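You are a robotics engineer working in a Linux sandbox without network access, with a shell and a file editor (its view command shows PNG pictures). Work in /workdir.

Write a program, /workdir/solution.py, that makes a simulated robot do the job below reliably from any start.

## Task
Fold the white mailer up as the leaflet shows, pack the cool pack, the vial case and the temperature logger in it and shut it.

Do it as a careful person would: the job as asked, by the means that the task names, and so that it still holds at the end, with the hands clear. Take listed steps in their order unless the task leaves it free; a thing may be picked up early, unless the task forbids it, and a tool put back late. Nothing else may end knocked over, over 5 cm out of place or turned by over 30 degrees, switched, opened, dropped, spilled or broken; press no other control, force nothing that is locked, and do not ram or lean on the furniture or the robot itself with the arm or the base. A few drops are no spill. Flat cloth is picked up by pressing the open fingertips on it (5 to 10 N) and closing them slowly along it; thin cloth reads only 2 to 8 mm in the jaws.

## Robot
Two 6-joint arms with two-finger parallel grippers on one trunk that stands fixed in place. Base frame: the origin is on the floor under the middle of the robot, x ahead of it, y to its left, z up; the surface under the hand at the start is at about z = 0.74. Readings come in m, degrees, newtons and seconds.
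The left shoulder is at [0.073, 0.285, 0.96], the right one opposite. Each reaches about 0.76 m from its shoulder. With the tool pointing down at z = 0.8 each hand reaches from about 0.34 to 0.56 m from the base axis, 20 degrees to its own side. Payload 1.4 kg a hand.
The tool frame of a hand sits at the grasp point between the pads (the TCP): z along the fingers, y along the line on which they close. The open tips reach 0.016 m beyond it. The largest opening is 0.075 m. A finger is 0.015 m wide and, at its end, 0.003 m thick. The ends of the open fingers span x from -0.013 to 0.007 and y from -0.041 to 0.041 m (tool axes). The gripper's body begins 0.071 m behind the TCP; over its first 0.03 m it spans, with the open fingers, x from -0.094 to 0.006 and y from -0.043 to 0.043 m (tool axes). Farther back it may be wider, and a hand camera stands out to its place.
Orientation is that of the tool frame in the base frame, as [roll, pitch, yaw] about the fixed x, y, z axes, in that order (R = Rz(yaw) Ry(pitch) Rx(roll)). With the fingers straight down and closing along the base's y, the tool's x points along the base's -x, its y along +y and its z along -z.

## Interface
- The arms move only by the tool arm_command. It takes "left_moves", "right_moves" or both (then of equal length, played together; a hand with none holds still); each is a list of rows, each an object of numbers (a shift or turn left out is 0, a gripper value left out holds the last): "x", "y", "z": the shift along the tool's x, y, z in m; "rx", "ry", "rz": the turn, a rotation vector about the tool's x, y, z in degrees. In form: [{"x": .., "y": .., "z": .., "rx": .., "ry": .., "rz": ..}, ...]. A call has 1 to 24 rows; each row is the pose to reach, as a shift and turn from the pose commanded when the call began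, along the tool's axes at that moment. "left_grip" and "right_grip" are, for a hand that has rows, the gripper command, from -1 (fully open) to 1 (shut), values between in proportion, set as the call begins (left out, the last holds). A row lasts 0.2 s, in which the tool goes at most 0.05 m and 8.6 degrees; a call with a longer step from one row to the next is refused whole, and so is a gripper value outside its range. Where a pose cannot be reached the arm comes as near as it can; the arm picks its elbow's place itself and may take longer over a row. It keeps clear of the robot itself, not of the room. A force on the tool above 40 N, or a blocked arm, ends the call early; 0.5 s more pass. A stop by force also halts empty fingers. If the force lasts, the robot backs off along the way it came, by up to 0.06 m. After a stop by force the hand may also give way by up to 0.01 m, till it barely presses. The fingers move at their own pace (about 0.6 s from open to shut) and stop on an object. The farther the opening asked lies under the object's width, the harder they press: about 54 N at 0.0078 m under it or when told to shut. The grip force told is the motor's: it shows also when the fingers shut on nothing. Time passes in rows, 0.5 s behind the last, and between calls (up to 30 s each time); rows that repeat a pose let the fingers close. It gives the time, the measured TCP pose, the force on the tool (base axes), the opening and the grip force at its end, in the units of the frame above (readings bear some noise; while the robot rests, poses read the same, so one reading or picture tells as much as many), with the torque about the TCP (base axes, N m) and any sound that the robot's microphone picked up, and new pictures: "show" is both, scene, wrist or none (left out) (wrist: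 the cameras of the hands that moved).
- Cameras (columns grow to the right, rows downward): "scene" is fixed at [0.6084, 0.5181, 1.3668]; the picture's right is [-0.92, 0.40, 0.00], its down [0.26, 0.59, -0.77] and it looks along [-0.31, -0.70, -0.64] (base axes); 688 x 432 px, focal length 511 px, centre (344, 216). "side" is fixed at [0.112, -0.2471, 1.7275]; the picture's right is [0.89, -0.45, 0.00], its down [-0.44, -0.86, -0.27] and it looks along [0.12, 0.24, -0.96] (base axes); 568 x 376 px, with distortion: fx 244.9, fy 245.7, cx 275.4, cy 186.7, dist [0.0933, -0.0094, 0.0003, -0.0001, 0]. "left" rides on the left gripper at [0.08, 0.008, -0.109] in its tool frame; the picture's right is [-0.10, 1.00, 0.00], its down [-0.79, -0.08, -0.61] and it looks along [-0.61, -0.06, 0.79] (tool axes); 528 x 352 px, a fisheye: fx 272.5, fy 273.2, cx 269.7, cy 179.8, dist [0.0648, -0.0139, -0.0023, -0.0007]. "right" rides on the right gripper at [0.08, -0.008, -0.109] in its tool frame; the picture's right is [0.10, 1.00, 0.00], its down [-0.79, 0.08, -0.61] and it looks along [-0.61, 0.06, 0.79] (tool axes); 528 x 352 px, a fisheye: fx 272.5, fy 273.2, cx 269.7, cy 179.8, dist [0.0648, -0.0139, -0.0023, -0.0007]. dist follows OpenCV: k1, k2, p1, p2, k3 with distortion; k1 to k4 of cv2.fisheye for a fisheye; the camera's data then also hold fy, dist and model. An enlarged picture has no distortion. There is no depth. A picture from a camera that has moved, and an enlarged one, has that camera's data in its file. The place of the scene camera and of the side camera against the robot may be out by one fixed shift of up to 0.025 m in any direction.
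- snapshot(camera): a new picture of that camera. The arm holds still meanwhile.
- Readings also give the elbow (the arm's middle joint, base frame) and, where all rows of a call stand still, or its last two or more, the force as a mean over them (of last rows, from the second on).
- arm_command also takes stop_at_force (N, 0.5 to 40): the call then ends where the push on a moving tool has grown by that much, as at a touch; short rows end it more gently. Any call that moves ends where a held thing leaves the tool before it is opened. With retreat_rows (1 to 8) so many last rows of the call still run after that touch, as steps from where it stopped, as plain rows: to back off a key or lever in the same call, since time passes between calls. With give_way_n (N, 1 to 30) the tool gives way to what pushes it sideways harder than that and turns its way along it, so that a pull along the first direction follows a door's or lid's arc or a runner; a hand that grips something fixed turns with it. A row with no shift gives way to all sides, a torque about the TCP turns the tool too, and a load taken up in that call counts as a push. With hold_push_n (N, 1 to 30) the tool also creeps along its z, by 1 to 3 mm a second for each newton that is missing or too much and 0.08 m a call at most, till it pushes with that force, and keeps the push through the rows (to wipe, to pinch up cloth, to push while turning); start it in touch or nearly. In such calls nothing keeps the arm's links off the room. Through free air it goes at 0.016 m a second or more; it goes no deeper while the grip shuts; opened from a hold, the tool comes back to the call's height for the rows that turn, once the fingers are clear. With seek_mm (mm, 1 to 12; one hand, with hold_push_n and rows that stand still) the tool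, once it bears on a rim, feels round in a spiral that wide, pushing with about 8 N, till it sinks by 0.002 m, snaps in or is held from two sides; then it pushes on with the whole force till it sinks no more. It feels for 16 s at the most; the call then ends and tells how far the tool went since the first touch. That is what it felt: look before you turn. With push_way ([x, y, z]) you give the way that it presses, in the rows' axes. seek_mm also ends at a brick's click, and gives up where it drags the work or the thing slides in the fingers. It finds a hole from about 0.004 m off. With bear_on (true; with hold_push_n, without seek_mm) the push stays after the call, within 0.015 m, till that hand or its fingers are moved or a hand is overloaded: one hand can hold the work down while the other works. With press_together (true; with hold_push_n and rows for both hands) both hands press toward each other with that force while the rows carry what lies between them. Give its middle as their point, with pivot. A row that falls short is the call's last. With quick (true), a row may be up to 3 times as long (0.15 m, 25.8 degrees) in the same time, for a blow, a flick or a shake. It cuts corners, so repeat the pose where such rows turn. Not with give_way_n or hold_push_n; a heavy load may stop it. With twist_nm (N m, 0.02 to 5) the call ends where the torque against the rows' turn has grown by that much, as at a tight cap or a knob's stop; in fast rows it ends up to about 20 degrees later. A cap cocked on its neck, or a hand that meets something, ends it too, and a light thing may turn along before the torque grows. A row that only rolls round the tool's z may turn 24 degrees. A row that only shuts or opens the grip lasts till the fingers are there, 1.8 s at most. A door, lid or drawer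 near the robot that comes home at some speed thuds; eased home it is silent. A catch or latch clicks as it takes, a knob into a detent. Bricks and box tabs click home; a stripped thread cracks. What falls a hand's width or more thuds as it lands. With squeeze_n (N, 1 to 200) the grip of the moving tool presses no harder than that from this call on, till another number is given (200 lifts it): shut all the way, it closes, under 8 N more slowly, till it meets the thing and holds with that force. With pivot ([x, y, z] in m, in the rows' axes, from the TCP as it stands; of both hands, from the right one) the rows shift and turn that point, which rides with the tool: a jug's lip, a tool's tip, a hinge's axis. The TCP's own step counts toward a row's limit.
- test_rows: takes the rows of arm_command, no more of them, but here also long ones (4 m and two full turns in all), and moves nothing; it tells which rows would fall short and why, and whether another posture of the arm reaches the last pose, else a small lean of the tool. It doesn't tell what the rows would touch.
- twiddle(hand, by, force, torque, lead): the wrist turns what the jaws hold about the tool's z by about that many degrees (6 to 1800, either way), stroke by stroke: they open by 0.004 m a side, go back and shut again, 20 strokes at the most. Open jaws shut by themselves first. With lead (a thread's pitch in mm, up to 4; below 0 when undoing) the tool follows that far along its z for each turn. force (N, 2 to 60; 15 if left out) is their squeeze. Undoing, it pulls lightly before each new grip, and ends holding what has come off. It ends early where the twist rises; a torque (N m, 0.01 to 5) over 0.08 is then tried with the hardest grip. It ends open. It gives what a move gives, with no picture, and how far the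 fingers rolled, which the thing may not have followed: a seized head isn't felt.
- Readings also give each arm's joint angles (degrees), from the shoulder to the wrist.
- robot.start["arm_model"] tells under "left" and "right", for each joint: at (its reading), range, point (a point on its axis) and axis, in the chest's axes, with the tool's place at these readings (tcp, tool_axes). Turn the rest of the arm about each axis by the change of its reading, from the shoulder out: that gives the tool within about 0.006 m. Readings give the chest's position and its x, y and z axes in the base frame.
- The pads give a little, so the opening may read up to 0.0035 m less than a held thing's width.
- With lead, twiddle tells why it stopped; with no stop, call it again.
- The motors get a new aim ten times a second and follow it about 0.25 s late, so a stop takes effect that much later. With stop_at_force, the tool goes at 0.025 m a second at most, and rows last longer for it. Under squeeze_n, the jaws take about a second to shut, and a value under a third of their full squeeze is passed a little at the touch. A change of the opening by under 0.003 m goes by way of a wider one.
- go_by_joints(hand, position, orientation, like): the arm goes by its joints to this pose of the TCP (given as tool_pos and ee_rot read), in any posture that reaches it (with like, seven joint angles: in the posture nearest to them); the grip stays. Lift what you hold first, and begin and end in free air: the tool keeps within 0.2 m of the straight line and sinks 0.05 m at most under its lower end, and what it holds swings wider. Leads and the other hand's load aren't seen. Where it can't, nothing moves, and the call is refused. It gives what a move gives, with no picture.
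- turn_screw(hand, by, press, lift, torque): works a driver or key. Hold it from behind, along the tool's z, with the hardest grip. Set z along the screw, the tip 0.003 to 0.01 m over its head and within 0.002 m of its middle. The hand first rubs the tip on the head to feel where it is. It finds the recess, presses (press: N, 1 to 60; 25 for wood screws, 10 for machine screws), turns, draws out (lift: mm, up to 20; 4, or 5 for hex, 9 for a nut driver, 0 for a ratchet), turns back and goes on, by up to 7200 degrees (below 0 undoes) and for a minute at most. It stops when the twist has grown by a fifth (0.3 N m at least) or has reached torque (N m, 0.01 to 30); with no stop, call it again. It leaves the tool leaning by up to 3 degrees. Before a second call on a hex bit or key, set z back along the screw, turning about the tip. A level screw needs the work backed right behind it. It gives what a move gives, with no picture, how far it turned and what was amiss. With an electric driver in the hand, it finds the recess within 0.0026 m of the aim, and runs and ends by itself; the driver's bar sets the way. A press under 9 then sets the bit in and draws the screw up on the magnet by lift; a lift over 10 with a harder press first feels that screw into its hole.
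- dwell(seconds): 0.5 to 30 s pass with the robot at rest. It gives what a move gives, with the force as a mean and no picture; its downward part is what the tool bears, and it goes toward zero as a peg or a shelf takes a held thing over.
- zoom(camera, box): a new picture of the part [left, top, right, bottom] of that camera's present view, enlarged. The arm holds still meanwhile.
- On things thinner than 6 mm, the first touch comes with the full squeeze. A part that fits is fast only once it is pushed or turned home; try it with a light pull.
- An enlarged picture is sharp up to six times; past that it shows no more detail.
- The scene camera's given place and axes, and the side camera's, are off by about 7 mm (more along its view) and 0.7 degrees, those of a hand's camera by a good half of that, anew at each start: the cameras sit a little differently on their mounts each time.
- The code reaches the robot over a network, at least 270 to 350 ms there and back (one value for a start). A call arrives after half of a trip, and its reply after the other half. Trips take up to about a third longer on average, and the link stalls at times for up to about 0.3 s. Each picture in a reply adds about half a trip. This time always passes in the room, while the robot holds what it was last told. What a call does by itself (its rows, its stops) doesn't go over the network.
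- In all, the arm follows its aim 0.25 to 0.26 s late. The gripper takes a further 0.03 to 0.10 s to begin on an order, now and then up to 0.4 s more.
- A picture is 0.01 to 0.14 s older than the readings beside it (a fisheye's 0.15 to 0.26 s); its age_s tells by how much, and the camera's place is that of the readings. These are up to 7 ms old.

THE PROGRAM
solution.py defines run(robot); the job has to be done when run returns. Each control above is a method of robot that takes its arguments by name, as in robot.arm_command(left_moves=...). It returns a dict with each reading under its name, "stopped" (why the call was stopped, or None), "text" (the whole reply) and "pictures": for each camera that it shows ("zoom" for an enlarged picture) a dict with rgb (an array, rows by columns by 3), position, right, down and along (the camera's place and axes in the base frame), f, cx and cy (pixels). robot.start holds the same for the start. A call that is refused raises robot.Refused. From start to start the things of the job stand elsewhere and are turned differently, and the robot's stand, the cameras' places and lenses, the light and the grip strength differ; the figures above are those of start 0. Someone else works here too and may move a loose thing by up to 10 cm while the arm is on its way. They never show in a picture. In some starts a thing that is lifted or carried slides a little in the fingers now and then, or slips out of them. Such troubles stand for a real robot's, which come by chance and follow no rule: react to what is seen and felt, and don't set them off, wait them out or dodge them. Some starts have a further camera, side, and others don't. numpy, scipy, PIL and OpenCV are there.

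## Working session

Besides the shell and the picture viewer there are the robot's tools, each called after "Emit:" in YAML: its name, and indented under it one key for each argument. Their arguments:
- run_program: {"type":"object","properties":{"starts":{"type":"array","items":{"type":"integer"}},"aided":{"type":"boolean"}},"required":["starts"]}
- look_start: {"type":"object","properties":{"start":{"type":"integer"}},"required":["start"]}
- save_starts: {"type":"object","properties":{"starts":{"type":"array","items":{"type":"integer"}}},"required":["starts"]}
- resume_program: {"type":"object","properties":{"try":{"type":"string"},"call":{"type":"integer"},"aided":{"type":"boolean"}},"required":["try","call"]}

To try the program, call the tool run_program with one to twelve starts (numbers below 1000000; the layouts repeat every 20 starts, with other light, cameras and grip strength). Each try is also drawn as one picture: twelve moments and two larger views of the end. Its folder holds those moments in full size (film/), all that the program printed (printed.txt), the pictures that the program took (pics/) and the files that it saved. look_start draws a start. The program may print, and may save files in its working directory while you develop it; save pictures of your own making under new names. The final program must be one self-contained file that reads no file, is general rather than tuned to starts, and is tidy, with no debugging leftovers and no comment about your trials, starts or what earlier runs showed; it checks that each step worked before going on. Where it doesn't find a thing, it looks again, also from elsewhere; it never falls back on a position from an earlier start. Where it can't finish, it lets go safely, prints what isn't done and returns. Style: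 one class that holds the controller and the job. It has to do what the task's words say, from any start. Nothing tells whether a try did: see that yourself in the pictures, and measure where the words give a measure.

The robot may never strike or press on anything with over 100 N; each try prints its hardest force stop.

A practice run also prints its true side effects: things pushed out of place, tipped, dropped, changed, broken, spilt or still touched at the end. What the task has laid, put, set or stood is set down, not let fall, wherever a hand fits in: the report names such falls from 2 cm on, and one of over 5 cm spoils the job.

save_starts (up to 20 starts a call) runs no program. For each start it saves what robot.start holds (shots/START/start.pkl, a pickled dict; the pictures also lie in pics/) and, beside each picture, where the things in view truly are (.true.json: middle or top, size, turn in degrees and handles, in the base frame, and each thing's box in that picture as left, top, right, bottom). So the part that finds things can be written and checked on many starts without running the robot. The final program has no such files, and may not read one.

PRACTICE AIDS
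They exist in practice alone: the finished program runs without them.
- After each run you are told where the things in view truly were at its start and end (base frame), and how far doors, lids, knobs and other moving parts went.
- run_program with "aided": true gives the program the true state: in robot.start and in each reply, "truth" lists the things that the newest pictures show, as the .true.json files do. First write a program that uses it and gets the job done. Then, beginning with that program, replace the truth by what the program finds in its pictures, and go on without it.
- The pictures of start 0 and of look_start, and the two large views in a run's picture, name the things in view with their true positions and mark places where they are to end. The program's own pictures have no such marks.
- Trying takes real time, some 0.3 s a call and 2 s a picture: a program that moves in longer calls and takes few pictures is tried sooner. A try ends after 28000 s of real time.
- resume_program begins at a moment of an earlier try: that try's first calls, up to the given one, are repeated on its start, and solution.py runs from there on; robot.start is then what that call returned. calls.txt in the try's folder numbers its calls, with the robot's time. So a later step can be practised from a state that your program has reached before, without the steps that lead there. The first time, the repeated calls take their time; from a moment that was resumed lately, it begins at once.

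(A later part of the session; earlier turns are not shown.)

```bash
cd /workdir && cat src/a_base.py src/b_course.py
```

```text
"""Folds a flat mailer box, packs three things in it and shuts it.

Lengths are in mm, forces in N, angles in degrees (joint angles in radians). The mailer's frame has its
origin in the middle of the base, with u toward the lid, v to the left and w up.

Both arms are calibrated against the flat blank with their own cameras. A model of the hinged card is
fitted to new pictures before and after each step. Pushes come from the softness of the joints: the
command is laid beyond the contact by as much as gives the wanted force.
"""
import itertools
from collections import namedtuple
from types import SimpleNamespace

import cv2
import numpy as np
from scipy.optimize import least_squares
from scipy.spatial.transform import Rotation

HANDS = ("left", "right")
SIDE = {"left": 1, "right": -1}
OTHER = {"left": "right", "right": "left"}
U, V, UP = np.eye(3)
TABLE = 740.0  # the calibration puts the table top at this height
OPEN = 75.0
FINGERTIP = np.array([-1, 0, 16.0])  # the middle of the shut fingers' end, in tool axes

JOINTS = [0, 1, 3, 4, 5, 6]  # the third reading is no joint
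STIFFNESS = np.array([80, 80, 80, 10, 10, 10]) * 1000.0  # N mm per radian
FLEX = np.array([0.03, 0.03, 0.03, 0.13, 0.13, 0.13])  # share of a joint's give that its reading misses
DROOP = np.array([0, 12, 12, 85, 60, 0]) * 1e-6  # unread bend under the hand's weight, per mm of lever
# Spread of an arm's errors: joint zeros, shift and turn of its base, shift and turn of its camera, droop.
ARM_SPREAD = np.r_[[0.01] * 3, [0.04] * 3, [3] * 3, [0.006] * 3, 3, 3, 6, [0.007] * 3, 0.3]

Way = namedtuple("Way", "pose force point")  # tool pose, push, and the tool's point that pushes
Panel = namedtuple("Panel", "parent hinge outward outline")


# ---------------------------------------------------------------- geometry

def cos(angle):
    return np.cos(np.radians(angle))


def sin(angle):
    return np.sin(np.radians(angle))


def ray(angle):
    return np.array([cos(angle), sin(angle)])


def unit(vector):
    return np.asarray(vector, float) / np.linalg.norm(vector)


def turn(axis, radians):
    k = np.array([[0, -axis[2], axis[1]], [axis[2], 0, -axis[0]], [-axis[1], axis[0], 0]])
    return np.eye(3) + np.sin(radians) * k + (1 - np.cos(radians)) * k @ k


def rotvec(rotation):
    return Rotation.from_matrix(rotation).as_rotvec()


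def pose(position, rotation=np.eye(3)):
    result = np.eye(4)
    result[:3, :3], result[:3, 3] = rotation, position
    return result


def small_pose(six):
    return pose(six[:3], Rotation.from_rotvec(six[3:]).as_matrix())


def on_table(place):
    """The pose of a thing at (x, y, yaw)."""
    return pose((place[0], place[1], TABLE), turn(UP, np.radians(place[2])))


def apply(frame, points):
    return np.asarray(points, float) @ frame[:3, :3].T + frame[:3, 3]


def unapply(frame, points):
    return (np.asarray(points, float) - frame[:3, 3]) @ frame[:3, :3]


def axes(z, x):
    """The orientation with this z axis and with its x axis as near to x as can be."""
    z = unit(z)
    x = unit(x - z * (z @ x))
    return np.stack([x, np.cross(z, x), z], 1)


def tilt(front=0.0, out=0.0):
    """The direction of fingers whose hand leans toward the robot and to its own side."""
    return np.array([np.tan(np.radians(front)), -np.tan(np.radians(out)), -1.0])


def apart(a, b):
    """Distance and angle between two poses."""
    return np.linalg.norm(a[:3, 3] - b[:3, 3]), np.degrees(np.linalg.norm(rotvec(a[:3, :3].T @ b[:3, :3])))


def between(a, b, share):
    rotation = Rotation.from_rotvec(share * rotvec(a.pose[:3, :3].T @ b.pose[:3, :3])).as_matrix()
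    position, force, point = (p + (q - p) * share for p, q in
                              ((a.pose[:3, 3], b.pose[:3, 3]), (a.force, b.force), (a.point, b.point)))
    return Way(pose(position, a.pose[:3, :3] @ rotation), force, point)


def grid(*ranges):
    return np.stack(np.meshgrid(*ranges, indexing="ij"), -1).reshape(-1, len(ranges))


# ---------------------------------------------------------------- arms

def make_arm(start, hand):
    model = start["arm_model"][hand]
    chest = 1000 * np.array([0, 0, start["chest position"][2]])
    arm = SimpleNamespace(
        zero=np.radians(model["at"])[JOINTS], limits=np.radians(model["range"])[JOINTS],
        points=1000 * np.array(model["point"])[JOINTS] + chest, axes=[unit(model["axis"][j]) for j in JOINTS],
        tool=pose(1000 * np.array(model["tcp"]) + chest, axes(model["tool_axes"][2], model["tool_axes"][0])),
        errors=np.zeros(len(ARM_SPREAD)), width=OPEN)
    arm.sent = arm.joints = read_joints(start, hand)
    picture = start["pictures"][hand]
    camera = pose(1000 * np.array(picture["position"]), axes(picture["along"], picture["right"]))
    arm.mount = np.linalg.inv(chain(arm, arm.joints)[0]) @ camera
    arm.way = Way(tool_pose(arm, arm.joints), np.zeros(3), np.zeros(3))
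    return arm


def read_joints(reply, hand):
    return np.radians(reply[hand + "_joint angles"])[JOINTS]


def chain(arm, joints):
    """The tool pose by the robot's own model, and a point and the direction of each joint axis."""
    frame, points, directions = np.eye(4), [], []
    for point, axis, angle in zip(arm.points, arm.axes, joints - arm.zero):
        points.append(apply(frame, point))
        directions.append(frame[:3, :3] @ axis)
        rotation = turn(axis, angle)
        frame = frame @ pose(point - rotation @ point, rotation)
    return frame @ arm.tool, np.array(points), np.array(directions)


def levers(arm, joints, point):
    """How a point of the tool moves for each joint, per radian."""
    tool, points, directions = chain(arm, joints)
    return np.cross(directions, apply(tool, point) - points)


def unread(arm, joints):
    """What the joints are truly turned by beyond their readings."""
    return arm.errors[:6] - (1 + arm.errors[18]) * DROOP * levers(arm, joints, (-40, 0, -110))[:, 2]


def tool_pose(arm, joints):
    return small_pose(arm.errors[6:12]) @ chain(arm, joints + unread(arm, joints))[0]


def camera_mount(arm):
    return arm.mount @ small_pose(arm.errors[12:18])


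def solve_joints(arm, goal, seed):
    """The readings at which the tool truly has this pose, and by how much they miss it."""
    goal = np.linalg.inv(small_pose(arm.errors[6:12])) @ goal
    joints = seed + unread(arm, seed)
    for _ in range(25):
        tool, points, directions = chain(arm, joints)
        miss = np.r_[goal[:3, 3] - tool[:3, 3], 200 * rotvec(goal[:3, :3] @ tool[:3, :3].T)]
        if np.linalg.norm(miss) < 0.02:
            break
        jacobian = np.vstack([np.cross(directions, tool[:3, 3] - points).T, 200 * directions.T])
        step = np.linalg.solve(jacobian.T @ jacobian + 10 * np.eye(6), jacobian.T @ miss)
        joints = joints + step * min(1, 0.3 / np.abs(step).max())
        joints[2] = max(joints[2], 0.5)  # keeps the elbow bent
    return joints - unread(arm, joints - arm.errors[:6]), np.linalg.norm(miss)


def spare_turn(arm, joints):
    """How far the joints are from the nearest of their limits."""
    return np.degrees(min((joints - arm.limits[:, 0]).min(), (arm.limits[:, 1] - joints).min()))


def finger_points():
    """Points on the shut fingers, in tool axes from their tip."""
    points = []
    for back in np.arange(0, 70, 2.0):
        thick = np.interp(back, [0, 28, 68], [3, 7, 24])
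        for x in np.linspace(np.interp(back, [0, 50, 60, 70], [-7, -52, -69, -94]), 6, 12):
            points += [(x, thick, -back), (x, -thick, -back)]
    return np.array(points)


FINGERS = finger_points()
# Balls round the hand in tool axes: the rail's corners, the camera and the wrist.
HAND_BALLS = np.array([(x, y, z, 0) for x in (-95, 6) for y in (-43, 43) for z in (-54, -84)]
                      + [(89, 0, -121, 24), (-44, 0, -115, 32), (-44, 0, -170, 32)], float)
PLATFORM = np.array([(-140, -430, 800), (150, 430, 855)])  # the corners of the plate that carries the arms


# ---------------------------------------------------------------- the mailer's shape

def mailer_panels():
    """The panels of the flat blank; each hangs on its parent by a crease through `hinge`."""
    def mirrored(half):
        return np.vstack([half, (np.array(half) * [1, -1])[::-1]])

    notch = [(-110, 0) + 10.5 * ray(a) for a in (15, 45, 70, 90)]
    corner = [(241, 56) + 22 * ray(a) for a in (90, 67.5, 45, 22.5, 0)]
    ear = np.array([(108.5, 90), (107, 113), (93, 138), (59, 138), (55, 134.5), (55, 90)])
    wing = [(113.5, 82.3), (114.5, 90), (119, 100), (127, 110), (138, 120), (155.5, 132.5), (186.5, 132.5),
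            (204, 82.3)]
    panels = {
        "base": Panel(None, None, None, mirrored([(-51.5, 93.4), (51.5, 93.4)])),
        "front": Panel("base", -51.5 * U, -U, mirrored(notch + [(-110, 91), (-51.5, 91)])),
        "back": Panel("base", 51.5 * U, U, mirrored([(51.5, 91), (110.4, 91)])),
        "lid": Panel("back", 110.4 * U, U, mirrored([(110.4, 82.3), (210, 82.3)])),
        "tuck": Panel("lid", 210 * U, U, mirrored([(210, 78)] + corner))}
    for hand, side in SIDE.items():
        for name, parent, hinge, outline in (
                ("front ear", "front", 90, ear * [-1, 1]),
                ("back ear", "back", 90, ear),
                ("wing", "lid", 82.3, wing),
                ("wall", "base", 93.4, [(-52.7, 93.4), (-52.7, 152.4), (52.7, 152.4), (52.7, 93.4)]),
                ("top", hand + " wall", 152.4, [(-48.3, 152.4), (-48.3, 159), (48.3, 159), (48.3, 152.4)]),
                ("inner", hand + " top", 159, [(-48, 159), (-45.7, 216.5), (-10, 216.5), (-8, 219.5), (8, 219.5),
                                               (10, 216.5), (45.7, 216.5), (48, 159)])):
            panels[f"{hand} {name}"] = Panel(parent, hinge * side * V, side * V, np.array(outline) * [1, side])
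    return panels


PANELS = mailer_panels()
HINGES = list(PANELS)[1:]


def panel_raster():
    raster = np.zeros((600, 600), np.uint8)
    for number, panel in enumerate(PANELS.values()):
        cv2.fillPoly(raster, [np.round(16 * (panel.outline + 300)).astype(np.int32)], number + 1, shift=4)
    return raster.astype(int) - 1


RASTER = panel_raster()


def panel_at(flat):
    """The number of the panel at these points of the flat blank, or -1."""
    cell = np.clip(np.round(flat[..., :2] + 300), 0, 599).astype(int)
    return RASTER[cell[..., 1], cell[..., 0]]


def rim_samples():
    """Points along all edges of the panels: panel, place, outward normal and whether the card is cut there."""
    numbers, points, normals = [], [], []
    for number, panel in enumerate(PANELS.values()):
        ends = list(zip(panel.outline, np.roll(panel.outline, -1, 0)))
        sense = np.sign(sum(a[0] * b[1] - a[1] * b[0] for a, b in ends))
        for a, b in ends:
            length, along = np.linalg.norm(b - a), unit(b - a)
            for s in np.linspace(3, length - 3, max(2, int(length / 5))) if length > 8 else ():
                numbers.append(number)
                points.append([*(a + s * along), 1.5])
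                normals.append([sense * along[1], -sense * along[0], 0])
    points, normals = np.array(points), np.array(normals)
    return SimpleNamespace(panel=np.array(numbers), point=points, normal=normals,
                           cut=panel_at(points + 1.8 * normals) < 0)


RIM = rim_samples()


def panel_frames(angles):
    """For each panel, what takes its points from the flat blank to the folded mailer."""
    frames = {"base": np.eye(4)}
    for name in HINGES:
        parent, hinge, outward, _ = PANELS[name]
        rotation, hinge = turn((outward[1], -outward[0], 0), np.radians(angles[name])), hinge + 1.5 * UP
        frames[name] = frames[parent] @ pose(hinge - rotation @ hinge, rotation)
    return np.array(list(frames.values()))


def folded(frames, numbers, flat):
    return np.einsum("nij,nj->ni", frames[numbers, :3, :3], flat) + frames[numbers, :3, 3]


def first_hit(frames, eye, points):
    """The share of the way from the eye to each point at which the card is met (inf where it isn't)."""
    first = np.full(len(points), np.inf)
    for number, frame in enumerate(frames):
        start = unapply(frame, eye)
        step = unapply(frame, points) - start
        share = (1.5 - start[2]) / (step[:, 2] + 1e-9)
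        met = (share > 0) & (panel_at(start + share[:, None] * step) == number)
        first[met] = np.minimum(first[met], share[met])
    return first


# ---------------------------------------------------------------- the courses of the folds

# A flap is pushed round a point of its crease, from `flat` through `raised`, by fingers whose x axis is near x.
# They touch it within its length and under its top, begin with `force`, go on by `stride` and end within `slack`
# of the goal. They follow a slip along the flap beyond `slip`. A row of the course gives for an angle the
# fingertips' distance from the crease, the hand's lean (as for tilt), the hardest push and a push toward the crease.
Fold = namedtuple("Fold", "crease flat raised x length top force stride slack slip course")
FRONT_WALL = Fold(np.array([-51.5, 28, 1.5]), -U, UP, V, 59, 99, 4.5, 20, 2, 4,
                  [(20, 57, 30, 18, 8, 1.5), (45, 57, 32, 18, 8, 0), (80, 47, 33, 18, 8, 0),
                   (130, 47, 33, 18, 8, 0), (140, 47, 33, 18, 28, 0)])
BACK_WALL = Fold(np.array([51.5, 55, 1.5]), U, UP, -U, 211, 6, 2, 20, 1.5, 99,
                 [(40, 100, 18, 58, 7, 0), (90, 80, 0, 58, 7, 0), (105, 66, 0, 58, 7, 0),
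                  (130, 45, 0, 26, 7, 0), (140, 45, 0, 20, 28, 0)])
BACK_EAR_START = Fold(np.array([51.5, 90, 18]), V, -U, 0.1 * V - U, 48, 48, 1.2, 35, 5, 99,
                      [(30, 37, 0, 54, 4, 0), (100, 37, 18, 54, 4, 0)])
BACK_EAR = Fold(np.array([51.5, 90, 22]), V, -U, V, 48, 48, 1, 35, 3, 99,
                [(35, 37, 22, 45, 4, 0), (100, 37, 30, 33, 4, 0)])
FRONT_EAR = Fold(np.array([-51.5, 90, 16]), V, U, V, 48, 48, 1.2, 35, 3, 99,
                 [(0, 38, 18, 32, 4, 0), (50, 38, 16, 39, 4, 0), (120, 38, 0, 40, 4, 0)])
WING = Fold(np.array([53.4, 82.3, 108.5]), V, -U, -UP, 50, 999, 2.8, 22, 8, 99, [(0, 39, 0, 68, 5, 0)])
PRY_PUSH = 22.0
EAR_ANGLE = 72
WALL_TOP = np.array([93.4, 60.5])  # v and w of an upright side wall's upper crease
SLOTS = {"vial case": (-10, 0), "cool pack": (38, 7), "temperature logger": (-50, -7)}  # v, and the hand's roll
# Shutting the lid: its angle from flat, the tuck flap's angle, the front finger's distance from the flap's crease,
# the hand's lean and the jaws' width. Narrowed, the jaws also bear on the lid's back.
SHUTTING = ((86, 58, 34, 12, 50), (95, 68, 34, 7, 50), (108, 76, 34, 3, 50), (120, 84, 34, 0, 50),
            (130, 90, 34, 0, 45.5), (137, 99, 32, 5, 45.5), (143, 107, 30, 10, 41), (149, 111, 29, 15, 41),
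            (156, 109, 27, 19, 41), (163, 105, 25, 22, 41))


def course(fold, angle):
    angles, *columns = np.transpose(fold.course)
    return [np.interp(angle, angles, column) for column in columns]


def heading(fold, angle):
    return fold.flat * cos(angle) + fold.raised * sin(angle)


def lid_point(lid, back, distance=99.6):
    """The u and w of a point on the lid, by the lid's and the back wall's angles from flat."""
    return (51.5, 1.5) + 59 * ray(back) + distance * ray(lid)


def tuck_push(lid, tuck, radius, back, lean=None):
    """Where the front finger bears on the tuck flap, and the push that holds both creases at these angles.

    With the hand's lean given, the rear finger bears on the lid as well.
    """
    hinge, edge = lid_point(lid, back, 0), lid_point(lid, back)
    outside = ray(lid + tuck - 90)
    spot = edge + radius * ray(lid + tuck) + 1.5 * outside
    moments = np.clip([3.3 * (tuck - 51), 12 * (lid - 88)], 0, [160, 170])  # N mm
    if lean is None:
        return spot, np.linalg.solve([(spot - pivot)[::-1] * (-1, 1) for pivot in (edge, hinge)], moments)
    front = moments[0] / radius
    width = (1.5 - (spot - hinge) @ ray(lid - 90)) / (ray(lean) @ ray(lid - 90))
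    rear = (moments[1] - front * (radius + 99.6 * cos(tuck))) / ((spot + width * ray(lean) - hinge) @ ray(lid))
    return spot, -front * outside - max(rear, 0) * ray(lid - 90)
```

```bash
cd /workdir && cat src/b_vision.py
```

```text
# ---------------------------------------------------------------- pictures

def make_view(picture, hand, joints, camera):
    """A hand camera's picture with its lens, its pose and the maps that the fits work on."""
    rgb = cv2.GaussianBlur(picture["rgb"].astype(np.float32), (0, 0), 0.7) + 2
    smooth = cv2.GaussianBlur(rgb, (0, 0), 1.0)
    bottom = smooth[int(0.72 * len(rgb)):].reshape(-1, 3)
    fingers = bottom[bottom[:, 1] < np.percentile(bottom[:, 1], 40)].mean(0)  # they are grey
    dark = smooth.max(2) < 0.42 * np.percentile(rgb[..., 1], 90)
    dark = cv2.dilate(cv2.morphologyEx(dark.astype(np.uint8), cv2.MORPH_OPEN, np.ones((7, 7))), np.ones((5, 5)))
    hsv = cv2.cvtColor(np.clip(smooth * fingers.mean() / fingers, 0, 255).astype(np.uint8), cv2.COLOR_RGB2HSV)
    green = np.log(smooth[..., 1] / smooth[..., 0] * fingers[0] / fingers[1])
    usable = (dark == 0) & (hsv[..., 1] < 100)
    usable[:3] = usable[-3:] = usable[:, :3] = usable[:, -3:] = False
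    return SimpleNamespace(
        hand=hand, joints=joints, camera=camera, rgb=rgb, hsv=hsv, lens=np.r_[picture["dist"][::-1], 1],
        focal=np.array([picture["f"], picture["fy"]]), centre=np.array([picture["cx"], picture["cy"]]),
        red=rgb[..., 0].copy(), usable=usable.astype(np.float32), dark=dark.astype(np.float32),
        card=(usable * np.clip((0.065 - green) / 0.03, -1, 1)).astype(np.float32))  # card 1, table -1


def project(view, points, camera=None):
    seen = unapply(view.camera if camera is None else camera, points)
    radius = np.hypot(seen[..., 0], seen[..., 1]) + 1e-9
    angle = np.minimum(np.arctan2(radius, seen[..., 2]), 1.35)
    return seen[..., :2] * (angle * np.polyval(view.lens, angle ** 2) / radius)[..., None] * view.focal + view.centre


def sight_lines(view, pixels):
    """The directions of pixels in the camera's axes."""
    flat = (np.asarray(pixels, float) - view.centre) / view.focal
    radius = angle = np.linalg.norm(flat, axis=-1, keepdims=True) + 1e-9
    for _ in range(12):
        angle = radius / np.polyval(view.lens, angle ** 2)
    return np.concatenate([flat / radius * np.sin(angle), np.cos(angle)], -1)


def on_level(view, pixels, height):
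    """Where pixels lie on the level at this height over the table."""
    lines = sight_lines(view, pixels) @ view.camera[:3, :3].T
    eye = view.camera[:3, 3]
    return eye + lines * (TABLE + height - eye[2]) / np.minimum(lines[..., 2:], -1e-3)


def sample(image, pixels):
    rows = pixels.astype(np.float32).reshape(-1, pixels.shape[-2], 2)
    return cv2.remap(image, rows, None, cv2.INTER_LINEAR).reshape(pixels.shape[:-1])


def fingertip_points():
    """The corners of the open fingers that the hand's camera sees as their tips."""
    return np.array([[5.5, side * (OPEN / 2 + 1.5), 15] for side in (-1, 1)])


def find_fingertip(view, guess):
    left, top = int(guess[0]) - 32, int(guess[1]) - 25
    patch = cv2.resize(view.rgb[top:top + 60, left:left + 64, 1], None, fx=4, fy=4, interpolation=cv2.INTER_CUBIC)
    level = (np.percentile(patch[-40:], 15) + np.percentile(patch[:60], 30)) / 2
    for _ in range(2):
        mask = cv2.morphologyEx((patch < level).astype(np.uint8), cv2.MORPH_OPEN,
                                cv2.getStructuringElement(cv2.MORPH_ELLIPSE, (9, 9)))
        labels = cv2.connectedComponents(mask)[1]
        rows, columns = np.nonzero(labels == np.bincount(labels[-1], minlength=2)[1:].argmax() + 1)
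        if not len(rows) or not 20 < rows.min() < 210:
            return np.full(2, np.nan)
        row, column = rows.min(), columns[rows < rows.min() + 10].mean()
        near = patch[:, max(0, int(column) - 5):int(column) + 5]
        behind, finger = np.median(near[row - 20:row - 8]), np.median(near[row + 10:row + 24])
        if behind < 1.6 * finger:
            return np.full(2, np.nan)
        level = (behind + finger) / 2
    return np.array([left + (column + 0.5) / 4 - 0.5, top + row / 4 - 0.5])


# ---------------------------------------------------------------- finding the mailer

def search_mailer(views, place, angles, reach, swing):
    """The place within reach and swing where the shape covers most card and is ringed by most table."""
    frames, probes = panel_frames(angles), []
    for view in views:
        eye = unapply(on_table(place), view.camera[:3, 3])
        inner, outer = (np.vstack([folded(frames, RIM.panel, RIM.point + d * RIM.normal)[k::3]
                                   for k, d in enumerate(depths)]) for depths in ((-4, -12, -25), (4, 10, 20)))
        inner = inner[np.isfinite(first_hit(frames, eye, inner))]
        outer = outer[np.isinf(first_hit(frames, eye, outer))]
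        inner, outer = (points[np.linspace(0, len(points) - 1, 150).astype(int)] for points in (inner, outer))
        probes.append(np.vstack([inner, outer]))

    def scores(places):
        total = 0
        for view, points in zip(views, probes):
            c, s = cos(places[:, 2:]), sin(places[:, 2:])
            world = np.stack([places[:, :1] + c * points[:, 0] - s * points[:, 1],
                              places[:, 1:2] + s * points[:, 0] + c * points[:, 1], 0 * c + points[:, 2] + TABLE], -1)
            total = total + sample(view.card, project(view, world)) @ np.repeat([1, -1], 150) / 300 / len(views)
        return total

    best = np.array([place], float)
    for step, twist in ((20, 9), (7, 3), (2.5, 1)):
        shifts = step * np.arange(-(reach // step), reach // step + 1)
        turns = twist * np.arange(-(swing // twist), swing // twist + 1)
        places = (best[:, None] + grid(shifts, shifts, turns)).reshape(-1, 3)
        score = np.concatenate([scores(part) for part in np.array_split(places, len(places) // 1000 + 1)])
        best, reach, swing = places[np.argsort(-score)[:3]], step, twist
    return best[0], score.max()


def visible_rim(view, camera, place, frames):
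    """Which rim samples show as an edge, and where they lie on the face that is turned to the camera."""
    eye = unapply(on_table(place), camera[:3, 3])
    facing = np.sign([unapply(frame, eye)[2] - 1.5 for frame in frames])
    flat = RIM.point + 1.5 * facing[RIM.panel, None] * UP
    hidden = first_hit(frames, eye, folded(frames, RIM.panel, flat)) < 0.992
    backed = np.isfinite(first_hit(frames, eye, folded(frames, RIM.panel, flat + 4 * RIM.normal)))
    return ~hidden & (RIM.cut | ~backed), flat


def rim_pixels(view, camera, place, frames, numbers, flat):
    return project(view, apply(on_table(place), folded(frames, numbers, flat)), camera)


def measure_rim(view, camera, place, frames, reach):
    """Looks across each visible rim sample for the drop in brightness at the card's edge."""
    shown, flat = visible_rim(view, camera, place, frames)
    here, beyond, along = (rim_pixels(view, camera, place, frames, RIM.panel, flat + step)
                           for step in (0, RIM.normal, np.cross(RIM.normal, UP)))
    normal = (along - here)[:, ::-1] * [1, -1]
    normal /= np.linalg.norm(normal, axis=1, keepdims=True) + 1e-9
    normal *= np.sign(np.sum(normal * (beyond - here), 1))[:, None]
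    steps = np.arange(-reach - 1, reach + 1.01, 0.5)
    across = here[:, None] + normal[:, None] * steps[:, None]
    profile = sample(view.red, across)
    drop = (profile[:, :-2] - profile[:, 2:]) / (profile.max(1, keepdims=True) + 1)
    peak = drop[:, 1:-1].argmax(1) + 1
    before, top, after = (drop[np.arange(len(peak)), peak + k] for k in (-1, 0, 1))
    offset = steps[peak + 1] + 0.5 * np.clip(0.5 * (before - after) / (before - 2 * top + after - 1e-9), -1, 1)
    shown &= sample(view.usable, across).min(1) > 0.5
    return SimpleNamespace(shown=shown, flat=flat, pixel=here + normal * offset[:, None], normal=normal, drop=top)


def fit_mailer(views, place, angles, place_spread, hinge_spread, camera_spread, reaches):
    """Fits the place, the hinges named in hinge_spread and each camera's pose to the card's edges."""
    free = list(hinge_spread)
    first = np.r_[place, [angles[name] for name in free], np.zeros(6 * len(views))]
    scale = np.r_[[place_spread] * 3, list(hinge_spread.values()), np.tile(np.repeat(camera_spread, 3), len(views))]

    def unpack(x):
        bent = {**angles, **dict(zip(free, x[3:]))}
        cameras = [view.camera @ small_pose(six * np.repeat([1, np.pi / 180], 3))
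                   for view, six in zip(views, x[3 + len(free):].reshape(-1, 6))]
        return bent, panel_frames(bent), cameras

    def misses(x):
        _, frames, cameras = unpack(x)
        return np.concatenate([
            np.sum((rim_pixels(view, camera, x[:3], frames, RIM.panel, rim.flat) - rim.pixel) * rim.normal, 1)
            for view, camera, rim in zip(views, cameras, rims)])

    x = first.copy()
    for reach in reaches:
        _, frames, cameras = unpack(x)
        rims = [measure_rim(view, camera, x[:3], frames, reach) for view, camera in zip(views, cameras)]
        shown = np.concatenate([rim.shown for rim in rims])
        trust = shown * np.concatenate([(rim.drop > 0.04) * np.where(RIM.cut, 1, 0.3) for rim in rims])
        miss = misses(x)
        jacobian = np.stack([(misses(x + 0.01 * step) - miss) / 0.01 for step in np.eye(len(x))], 1)
        step = np.zeros(len(x))
        for _ in range(5):
            weight = trust / (1 + ((miss + jacobian @ step) / (0.25 * reach)) ** 2) ** 2
            information = (jacobian.T * weight) @ jacobian + np.diag(scale ** -2.0)
            step = -np.linalg.solve(information, (jacobian.T * weight) @ miss + (x - first) / scale ** 2)
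        x += step
    met = (trust > 0) & (np.abs(miss + jacobian @ step) < 1)
    bent, _, cameras = unpack(x)
    return SimpleNamespace(place=x[:3], angles=bent, cameras=cameras, covariance=np.linalg.inv(information),
                           met=met.sum(), share=met.sum() / max(shown.sum(), 1))


# ---------------------------------------------------------------- finding the things to pack

ITEMS = {  # length, width and height; range of hue
    "cool pack": SimpleNamespace(size=np.array([72, 44, 17.0]), hue=(97, 114)),
    "vial case": SimpleNamespace(size=np.array([70, 36, 18.0]), hue=(18, 32)),
    "temperature logger": SimpleNamespace(size=np.array([58, 28, 16.0]), hue=(5, 16))}
PACKING_LEAN = 30  # keeps the hand clear of the upright lid
COMPASS = ray(np.arange(0, 360, 15.0))


def item_corners(size, place, lift=0.0):
    return apply(on_table(place), grid([-0.5, 0.5], [-0.5, 0.5], [0, 1]) * size + lift * UP)


def colour_patches(view, item):
    """The outlines of the patches that have an item's colour."""
    mask = cv2.inRange(view.hsv, (item.hue[0], 115, 35), (item.hue[1], 255, 255))
    mask = cv2.morphologyEx(mask, cv2.MORPH_CLOSE, np.ones((5, 5)))
    outlines = cv2.findContours(mask, cv2.RETR_EXTERNAL, cv2.CHAIN_APPROX_NONE)[0]
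    return [outline[:, 0].astype(float) for outline in outlines if cv2.contourArea(cv2.convexHull(outline)) > 60]


def sight_item(view, item):
    """Fits the item's block to each patch of its colour that is wholly in view."""
    sightings = []
    for outline in colour_patches(view, item):
        centre = on_level(view, outline.mean(0), item.size[2] / 2)
        distance = np.linalg.norm(centre - view.camera[:3, 3])
        edge = np.r_[outline.min(0), view.red.shape[::-1] - outline.max(0)].min()
        if distance > 800 or edge < 3:
            continue
        extent = (outline @ COMPASS).max(0) + 0.5

        def misses(place):
            return (project(view, item_corners(item.size, place)) @ COMPASS).max(0) - extent

        fit = min((least_squares(misses, [*centre[:2], yaw], max_nfev=20) for yaw in (0, 60, 120)),
                  key=lambda result: result.cost)
        miss = np.sqrt(np.mean(fit.fun ** 2)) * distance / view.focal[0]
        if miss < 4:
            sightings.append(SimpleNamespace(place=fit.x, miss=miss, distance=distance))
    return sightings


def make_grasp(name, yaw, lean=PACKING_LEAN, roll=0, skew=0):
    """The tool's pose against a thing that it holds by its sides, and the widths that go with it."""
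    rotation = turn(UP, np.radians(yaw + skew)) @ axes(tilt(lean, roll), -U)
    length, width = ITEMS[name].size[[1, 0] if yaw % 180 else [0, 1]]
    opening = min(OPEN, width + 26 + abs(skew) / 2)
    height = 3 + 6.5 * abs(sin(lean)) + width / 2 * abs(sin(roll))
    return SimpleNamespace(tool=pose(height * UP - rotation @ FINGERTIP, rotation), width=width, opening=opening, yaw=yaw)


def packing_grasps(name):
    return [make_grasp(name, yaw) for yaw in (0, 180)]


def any_grasps(name):
    """All grasps of a thing, the surest first."""
    yaws = (0, 180, 90, 270) if ITEMS[name].size[0] < OPEN - 12 else (0, 180)
    choices = itertools.product(yaws, (PACKING_LEAN, 15, 0, 42, -12), (0, -7, 7, -14, 14), (0, -12, 12, -24, 24))
    return [make_grasp(name, *choice) for choice in
            sorted(choices, key=lambda c: c[0] % 180 / 60 + abs(c[1] - PACKING_LEAN) / 60 + abs(c[2]) / 8 + abs(c[3]) / 12)]
```

```bash
cd /workdir && cat src/c_control.py
```

```text
# ---------------------------------------------------------------- the controller and the job

WORLD = on_table((0, 0, 0))
WORK_X = 395.0  # both hands reach every fold while the base's middle lies here
MAP_STEP = 5.0
MAP_X, MAP_Y = np.arange(100, 900, MAP_STEP), np.arange(-600, 600, MAP_STEP)
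NO_PUSH = np.zeros(3)
LEAFLET_LEAN = 22
HOVER, CARRY = 65.0, 28.0  # heights for looking at a thing and for carrying it over the others
ITEM_SQUEEZE = 20
SLIDE_PUSH = 7.0
# Fingertip places over the table, with the tool's z and x: for an overview, and leaning as the folds do.
SURVEY = (((290, 150, 200), tilt(0, 0), -U),
          ((380, 140, 170), tilt(0, 8), V),
          ((420, 200, 220), tilt(14, 0), -U),
          ((400, 290, 190), tilt(0, -10), -U * 0.3 - V),
          ((330, 130, 120), tilt(0, 20), V - U))
SEARCH = (((270, 330, 170), tilt(0, 0), -U),
          ((330, 380, 190), tilt(0, -12), -V),
          ((500, 340, 180), tilt(22, 0), -U),
          ((480, 160, 180), tilt(20, 10), V - U))
CLOSE_UPS = (((350, 140, 70), tilt(0, 0), -U),
             ((400, 120, 90), tilt(28, 40), -U),
             ((440, 130, 70), tilt(0, 52), -U),
             ((370, 110, 80), tilt(5, 35), V),
             ((340, 120, 80), tilt(28, 18), V))


class Packer:
    """Drives both arms and does the job. A step that fails raises RuntimeError."""

    def __init__(self, robot):
        self.robot = robot
        self.reply = robot.start
        self.arms = {hand: make_arm(robot.start, hand) for hand in HANDS}
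        for hand, arm in self.arms.items():
            arm.rest = solve_joints(arm, pose((380, 300 * SIDE[hand], 830), axes(-UP, -U)), arm.joints)[0]
        self.place = np.zeros(3)  # x, y and yaw of the mailer
        self.angles = dict.fromkeys(HINGES, 0.0)
        self.items = {}  # x, y and yaw of each thing that lies on the table
        self.blank_sightings = []  # a list of camera poses for each place in which the flat blank has lain
        self.fingertips = {hand: [] for hand in HANDS}
        self.room = self.near = self.far = self.left = None
        self.packed = set()
        self.carrying = False
        self.clicks = 0

    # ------------------------------------------------------------ moving

    @property
    def box(self):
        return on_table(self.place)

    def way(self, hand, position, z, x, force=NO_PUSH, finger=None, width=0.0, frame=None):
        """A waypoint of the fingertips in the mailer's frame, mirrored so that v > 0 is the hand's own side.

        With finger, it is the pad of the finger on that side that is placed, for jaws open by width.
        """
        frame = self.box if frame is None else frame
        mirror = np.array([1, SIDE[hand], 1])
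        rotation = axes(mirror * z, mirror * x)
        across = 0 if finger is None else np.sign(rotation[:, 1] @ (mirror * finger)) * width / 2
        point = FINGERTIP + across * V
        return Way(frame @ pose(mirror * position - rotation @ point, rotation),
                   frame[:3, :3] @ (mirror * force), point)

    def measured(self, hand):
        arm, joints = self.arms[hand], read_joints(self.reply, hand)
        return tool_pose(arm, joints - FLEX * (arm.sent - joints))

    def tip(self, hand, tool=None):
        """Where the last waypoint's point has got to, or lies for this tool pose, in the mirrored mailer frame."""
        tool = self.measured(hand) if tool is None else tool
        return unapply(self.box, apply(tool, self.arms[hand].way.point)) * [1, SIDE[hand], 1]

    def opening(self, hand):
        return 1000 * self.reply[hand + "_gripper_width"]

    def softness(self, hand, direction):
        """By how many mm the pushing point gives way along a direction for each newton."""
        arm = self.arms[hand]
        direction = self.box[:3, :3] @ (direction * [1, SIDE[hand], 1])
        return np.sum((levers(arm, arm.joints, arm.way.point) @ direction) ** 2 * (1 + FLEX) / STIFFNESS)

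    def plan(self, paths, step, twist, hold):
        """Cuts the hands' paths into rows; a row holds waypoint, joints and command of each hand."""
        now, rows = {hand: self.arms[hand].way for hand in paths}, []
        for leg in range(max(map(len, paths.values()))):
            goal, count = {hand: path[min(leg, len(path) - 1)] for hand, path in paths.items()}, 1
            for hand in paths:
                distance, angle = apart(now[hand].pose, goal[hand].pose)
                load = np.linalg.norm(now[hand].force - goal[hand].force)
                count = max(count, int(np.ceil(max((distance + 4 * load) / step, (angle + 1.3 * load) / twist))))
            rows += [{hand: between(now[hand], goal[hand], (k + 1) / count) for hand in paths} for k in range(count)]
            now = goal
        for hand in paths:
            arm = self.arms[hand]
            joints = arm.joints
            for row in rows:
                way = row[hand]
                joints, miss = solve_joints(arm, way.pose, joints)
                if miss > 8 or spare_turn(arm, joints) < -8:
                    raise RuntimeError(f"the {hand} hand can't reach that far")
                give = levers(arm, joints + arm.errors[:6], way.point) @ way.force * (1 + FLEX) / STIFFNESS
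                row[hand] = way, joints, np.clip(joints + give, *(arm.limits + [0.01, -0.01]).T)
        return rows + [rows[-1]] * hold

    def next_rows(self, rows):
        """Takes one call's rows from the list, with more put in where the command would step too far."""
        sent, taken = {hand: self.arms[hand].sent for hand in rows[0]}, []
        while rows and len(taken) < 24:
            row = rows[0]
            steps = [apart(*(chain(self.arms[hand], joints)[0] for joints in (sent[hand], row[hand][2])))
                     for hand in row]
            excess = np.max(np.array(steps) / [48, 8.3])
            if excess > 1:
                row = {hand: (way, joints, sent[hand] + (goal - sent[hand]) * 0.85 / excess)
                       for hand, (way, joints, goal) in row.items()}
            else:
                rows.pop(0)
            taken.append(row)
            sent = {hand: row[hand][2] for hand in row}
        return taken

    def send(self, rows, options):
        moves = {}
        for hand in rows[0]:
            arm = self.arms[hand]
            origin = np.linalg.inv(chain(arm, arm.sent)[0])
            shifts = [origin @ chain(arm, row[hand][2])[0] for row in rows]
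            moves[hand + "_moves"] = [
                dict(zip(("x", "y", "z", "rx", "ry", "rz"),
                         np.r_[shift[:3, 3] / 1000, np.degrees(rotvec(shift[:3, :3]))].tolist())) for shift in shifts]
        self.reply = self.robot.arm_command(**moves, **options)
        self.clicks += str(self.reply.get("heard", "")).count("click")
        for hand, (way, joints, sent) in rows[-1].items():
            self.arms[hand].way, self.arms[hand].joints, self.arms[hand].sent = way, joints, sent

    def play(self, paths, widths=None, step=30, twist=7, hold=0, show=None, **options):
        """Moves the hands along their paths together. The jaws set out for their widths at the start."""
        rows = self.plan(paths, step, twist, hold)
        for hand, width in (widths or {}).items():
            self.arms[hand].width = width
            options[hand + "_grip"] = float(np.clip(1 - 2 * width / OPEN, -1, 1))
        restarts = 0
        while rows:
            taken = self.next_rows(rows)
            self.send(taken, {**options, "show": show} if show and not rows else options)
            stopped = self.reply["stopped"]
            short = [hand for hand in paths if f"{hand} hand out of reach" in self.reply["text"]]
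            for hand in HANDS if stopped else short:
                self.arms[hand].sent = read_joints(self.reply, hand)
            if stopped and "left the tool" in stopped and not self.carrying and restarts < 3:
                restarts += 1  # springy card sets this stop off as well
                rows = taken[int(stopped.split("row ")[1].split()[0]) - 1:] + rows
                for hand in set(HANDS) - set(paths):
                    self.play({hand: [self.arms[hand].way]})
            elif stopped or short:
                for hand in HANDS if stopped else short:
                    arm = self.arms[hand]
                    arm.joints, arm.way = arm.sent, Way(self.measured(hand), NO_PUSH, arm.way.point)
                raise RuntimeError(stopped or f"the {short[0]} hand fell short of its pose")

    def move(self, hand, *path, width=None, **options):
        self.play({hand: path}, None if width is None else {hand: width}, **options)

    def shifted(self, hand, shift, way=None):
        """The hand's waypoint without its push, shifted in the base frame."""
        way = way or self.arms[hand].way
        return Way(pose(shift) @ way.pose, NO_PUSH, way.point)

    def settle(self, hand, way):
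        """Goes to a waypoint in free air and makes up for what the joints' friction leaves."""
        self.move(hand, way, hold=1)
        for _ in range(2):
            miss = way.pose[:3, 3] - self.measured(hand)[:3, 3]
            if np.linalg.norm(miss) > 0.7:
                self.move(hand, self.shifted(hand, 0.8 * miss), hold=1)

    def lifting(self, hand, height):
        return [self.shifted(hand, 0 * UP), self.shifted(hand, height * UP)]

    def home(self, hand):
        return self.way(hand, (-70, 250, 150), -UP, V - U)

    # ------------------------------------------------------------ looking

    def aimed(self, hand, eye, target, frame=None):
        """The waypoint at which the hand's camera sits at eye and sees the target above the fingers."""
        line = np.array(target, float) - eye
        rotation = axes(line, -UP) @ turn(V, np.radians(21))
        tip = eye + rotation @ (-81, 0, 125)
        return self.way(hand, tip, rotation[:, 2], rotation[:, 0], frame=frame)

    def view(self, hand):
        arm, joints = self.arms[hand], read_joints(self.reply, hand)
        return make_view(self.reply["pictures"][hand], hand, joints, tool_pose(arm, joints) @ camera_mount(arm))

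    def take_views(self, paths):
        self.play(paths, dict.fromkeys(paths, OPEN), step=45, twist=8, hold=2, show="wrist")
        return [self.view(hand) for hand in paths]

    def tour(self, stops):
        """Pictures of both hands from each of these fingertip places and leans over the table."""
        return [view for position, z, x in stops for view in
                self.take_views({hand: [self.way(hand, position, z, x, frame=WORLD)] for hand in HANDS})]

    def sight_blank(self, view, place):
        """The camera's pose against the flat blank, with a matrix that weighs an error in that pose."""
        place, _ = search_mailer([view], place, self.angles, 40, 9)
        fit = fit_mailer([view], place, self.angles, 1e-3, {}, (20, 6), (10, 8, 6, 4, 3, 3, 2, 2))
        if fit.met < 50 or fit.share < 0.5:
            return None
        spread = 0.2 * fit.covariance[3:, 3:] + np.diag([0.8] * 3 + [0.17] * 3) ** 2
        return SimpleNamespace(hand=view.hand, joints=view.joints, weight=np.linalg.inv(np.linalg.cholesky(spread)),
                               camera=np.linalg.inv(on_table(place)) @ fit.cameras[0])

    def calibrate(self, views):
        """Fits the errors of both arms, and the blank's place, to all pictures of the flat blank."""
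        sightings = [s for s in (self.sight_blank(view, self.place) for view in views) if s]
        if min(sum(s.hand == hand for s in sightings) for hand in HANDS) < 2:
            raise RuntimeError("the flat mailer isn't seen well enough")
        self.blank_sightings.append((self.place, sightings))
        tips = {}
        for view in views:
            guesses = project(view, fingertip_points(), self.arms[view.hand].mount)
            self.fingertips[view.hand].append([find_fingertip(view, guess) for guess in guesses])
            tips[view.hand] = sight_lines(view, np.ma.median(np.ma.masked_invalid(self.fingertips[view.hand]), 0)
                                          .filled(np.nan))
        count = len(ARM_SPREAD)

        def misses(x):
            result = []
            for hand, errors in zip(HANDS, x[:2 * count].reshape(2, -1)):
                self.arms[hand].errors = errors * ARM_SPREAD
                lines = unapply(camera_mount(self.arms[hand]), fingertip_points())
                lines /= np.linalg.norm(lines, axis=1, keepdims=True)
                result += [errors, np.nan_to_num(lines - tips[hand]).ravel() / 0.001]
            for place, (_, group) in zip(x[2 * count:].reshape(-1, 3), self.blank_sightings):
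                for seen in group:
                    arm = self.arms[seen.hand]
                    miss = np.linalg.inv(on_table(place) @ seen.camera) @ tool_pose(arm, seen.joints) @ camera_mount(arm)
                    miss = seen.weight @ np.r_[miss[:3, 3], np.degrees(rotvec(miss[:3, :3]))]
                    result.append(miss / (1 + miss @ miss / 40) ** 0.25)
            return np.concatenate(result)

        first = [self.arms[hand].errors / ARM_SPREAD for hand in HANDS] + [place for place, _ in self.blank_sightings]
        best = least_squares(misses, np.concatenate(first), method="lm", ftol=1e-4).x
        misses(best)
        self.place = best[-3:]
        for view in views:
            view.camera = tool_pose(self.arms[view.hand], view.joints) @ camera_mount(self.arms[view.hand])
        for arm in self.arms.values():
            arm.way = arm.way._replace(pose=tool_pose(arm, arm.joints))

    def find_items(self, views, names):
        """Takes for each thing the sighting that most views agree on."""
        for name in names:
            sightings = [s for view in views for s in sight_item(view, ITEMS[name])]
            if sightings:
                weights = np.array([1 / (1 + s.miss ** 2) / s.distance ** 2 for s in sightings])
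                places = np.array([s.place for s in sightings])
                agree = np.linalg.norm(places[:, None, :2] - places[:, :2], axis=2) < 25
                self.items[name] = places[np.argmax(agree @ weights + weights)]

    def map_table(self, views):
        """Maps how much free table there is round each spot, and where it ends in front, behind and on the left."""
        cells = grid(MAP_X, MAP_Y, [TABLE]).reshape(len(MAP_X), len(MAP_Y), 3)
        free = np.any([sample(view.card, project(view, cells)) < -0.5 for view in views], 0)
        covered = panel_at(unapply(self.box, cells)) >= 0
        for place in self.items.values():
            covered |= np.linalg.norm(cells[..., :2] - place[:2], axis=2) < 45
        free = (free | cv2.dilate(covered.astype(np.uint8), np.ones((5, 5))).astype(bool)).astype(np.uint8)
        free = cv2.morphologyEx(free, cv2.MORPH_CLOSE, np.ones((3, 3)))
        barred = MAP_X[free[:, np.abs(MAP_Y) < 140].mean(1) < 0.85]
        self.near = barred[barred < self.place[0]].max(initial=MAP_X[0])
        self.far = barred[barred > self.place[0] + 100].min(initial=MAP_X[-1])
        barred = MAP_Y[free[(MAP_X > max(self.near + 20, 230)) & (MAP_X < self.far - 20)].mean(0) < 0.88]
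        self.left = barred[barred > 330].min(initial=MAP_Y[-1])
        free[:, MAP_Y >= self.left - 15] = 0
        self.room = MAP_STEP * cv2.distanceTransform(np.pad(free, 1), cv2.DIST_L2, 5)[1:-1, 1:-1]

    def survey(self):
        """Finds the blank, the things and the free table, and calibrates the arms."""
        for hand in HANDS:  # makes the commanded pose a known one
            self.reply = self.robot.go_by_joints(
                hand=hand, position=list(self.robot.start[hand + "_tool_pos"]),
                orientation=list(self.robot.start[hand + "_ee_rot"]), like=list(self.robot.start[hand + "_joint angles"]))
        views = self.tour(SURVEY)
        self.place, score = search_mailer(views[:4], (400, 0, 0), self.angles, 260, 180)
        self.calibrate(views)
        self.find_items(views, ITEMS)
        self.map_table(views)

    def watching(self, hand):
        return self.aimed(hand, (-120, 260, 260), (15, 0, 55))

    def look(self, changed=()):
        views = self.take_views({hand: [self.watching(hand)] for hand in HANDS})
        self.place, _ = search_mailer(views, self.place, self.angles, 120, 27)
        fit = fit_mailer(views, self.place, self.angles, 20, {}, (1.0, 0.25), (6, 4, 3, 2, 2))
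        self.place = fit.place
        return views
```

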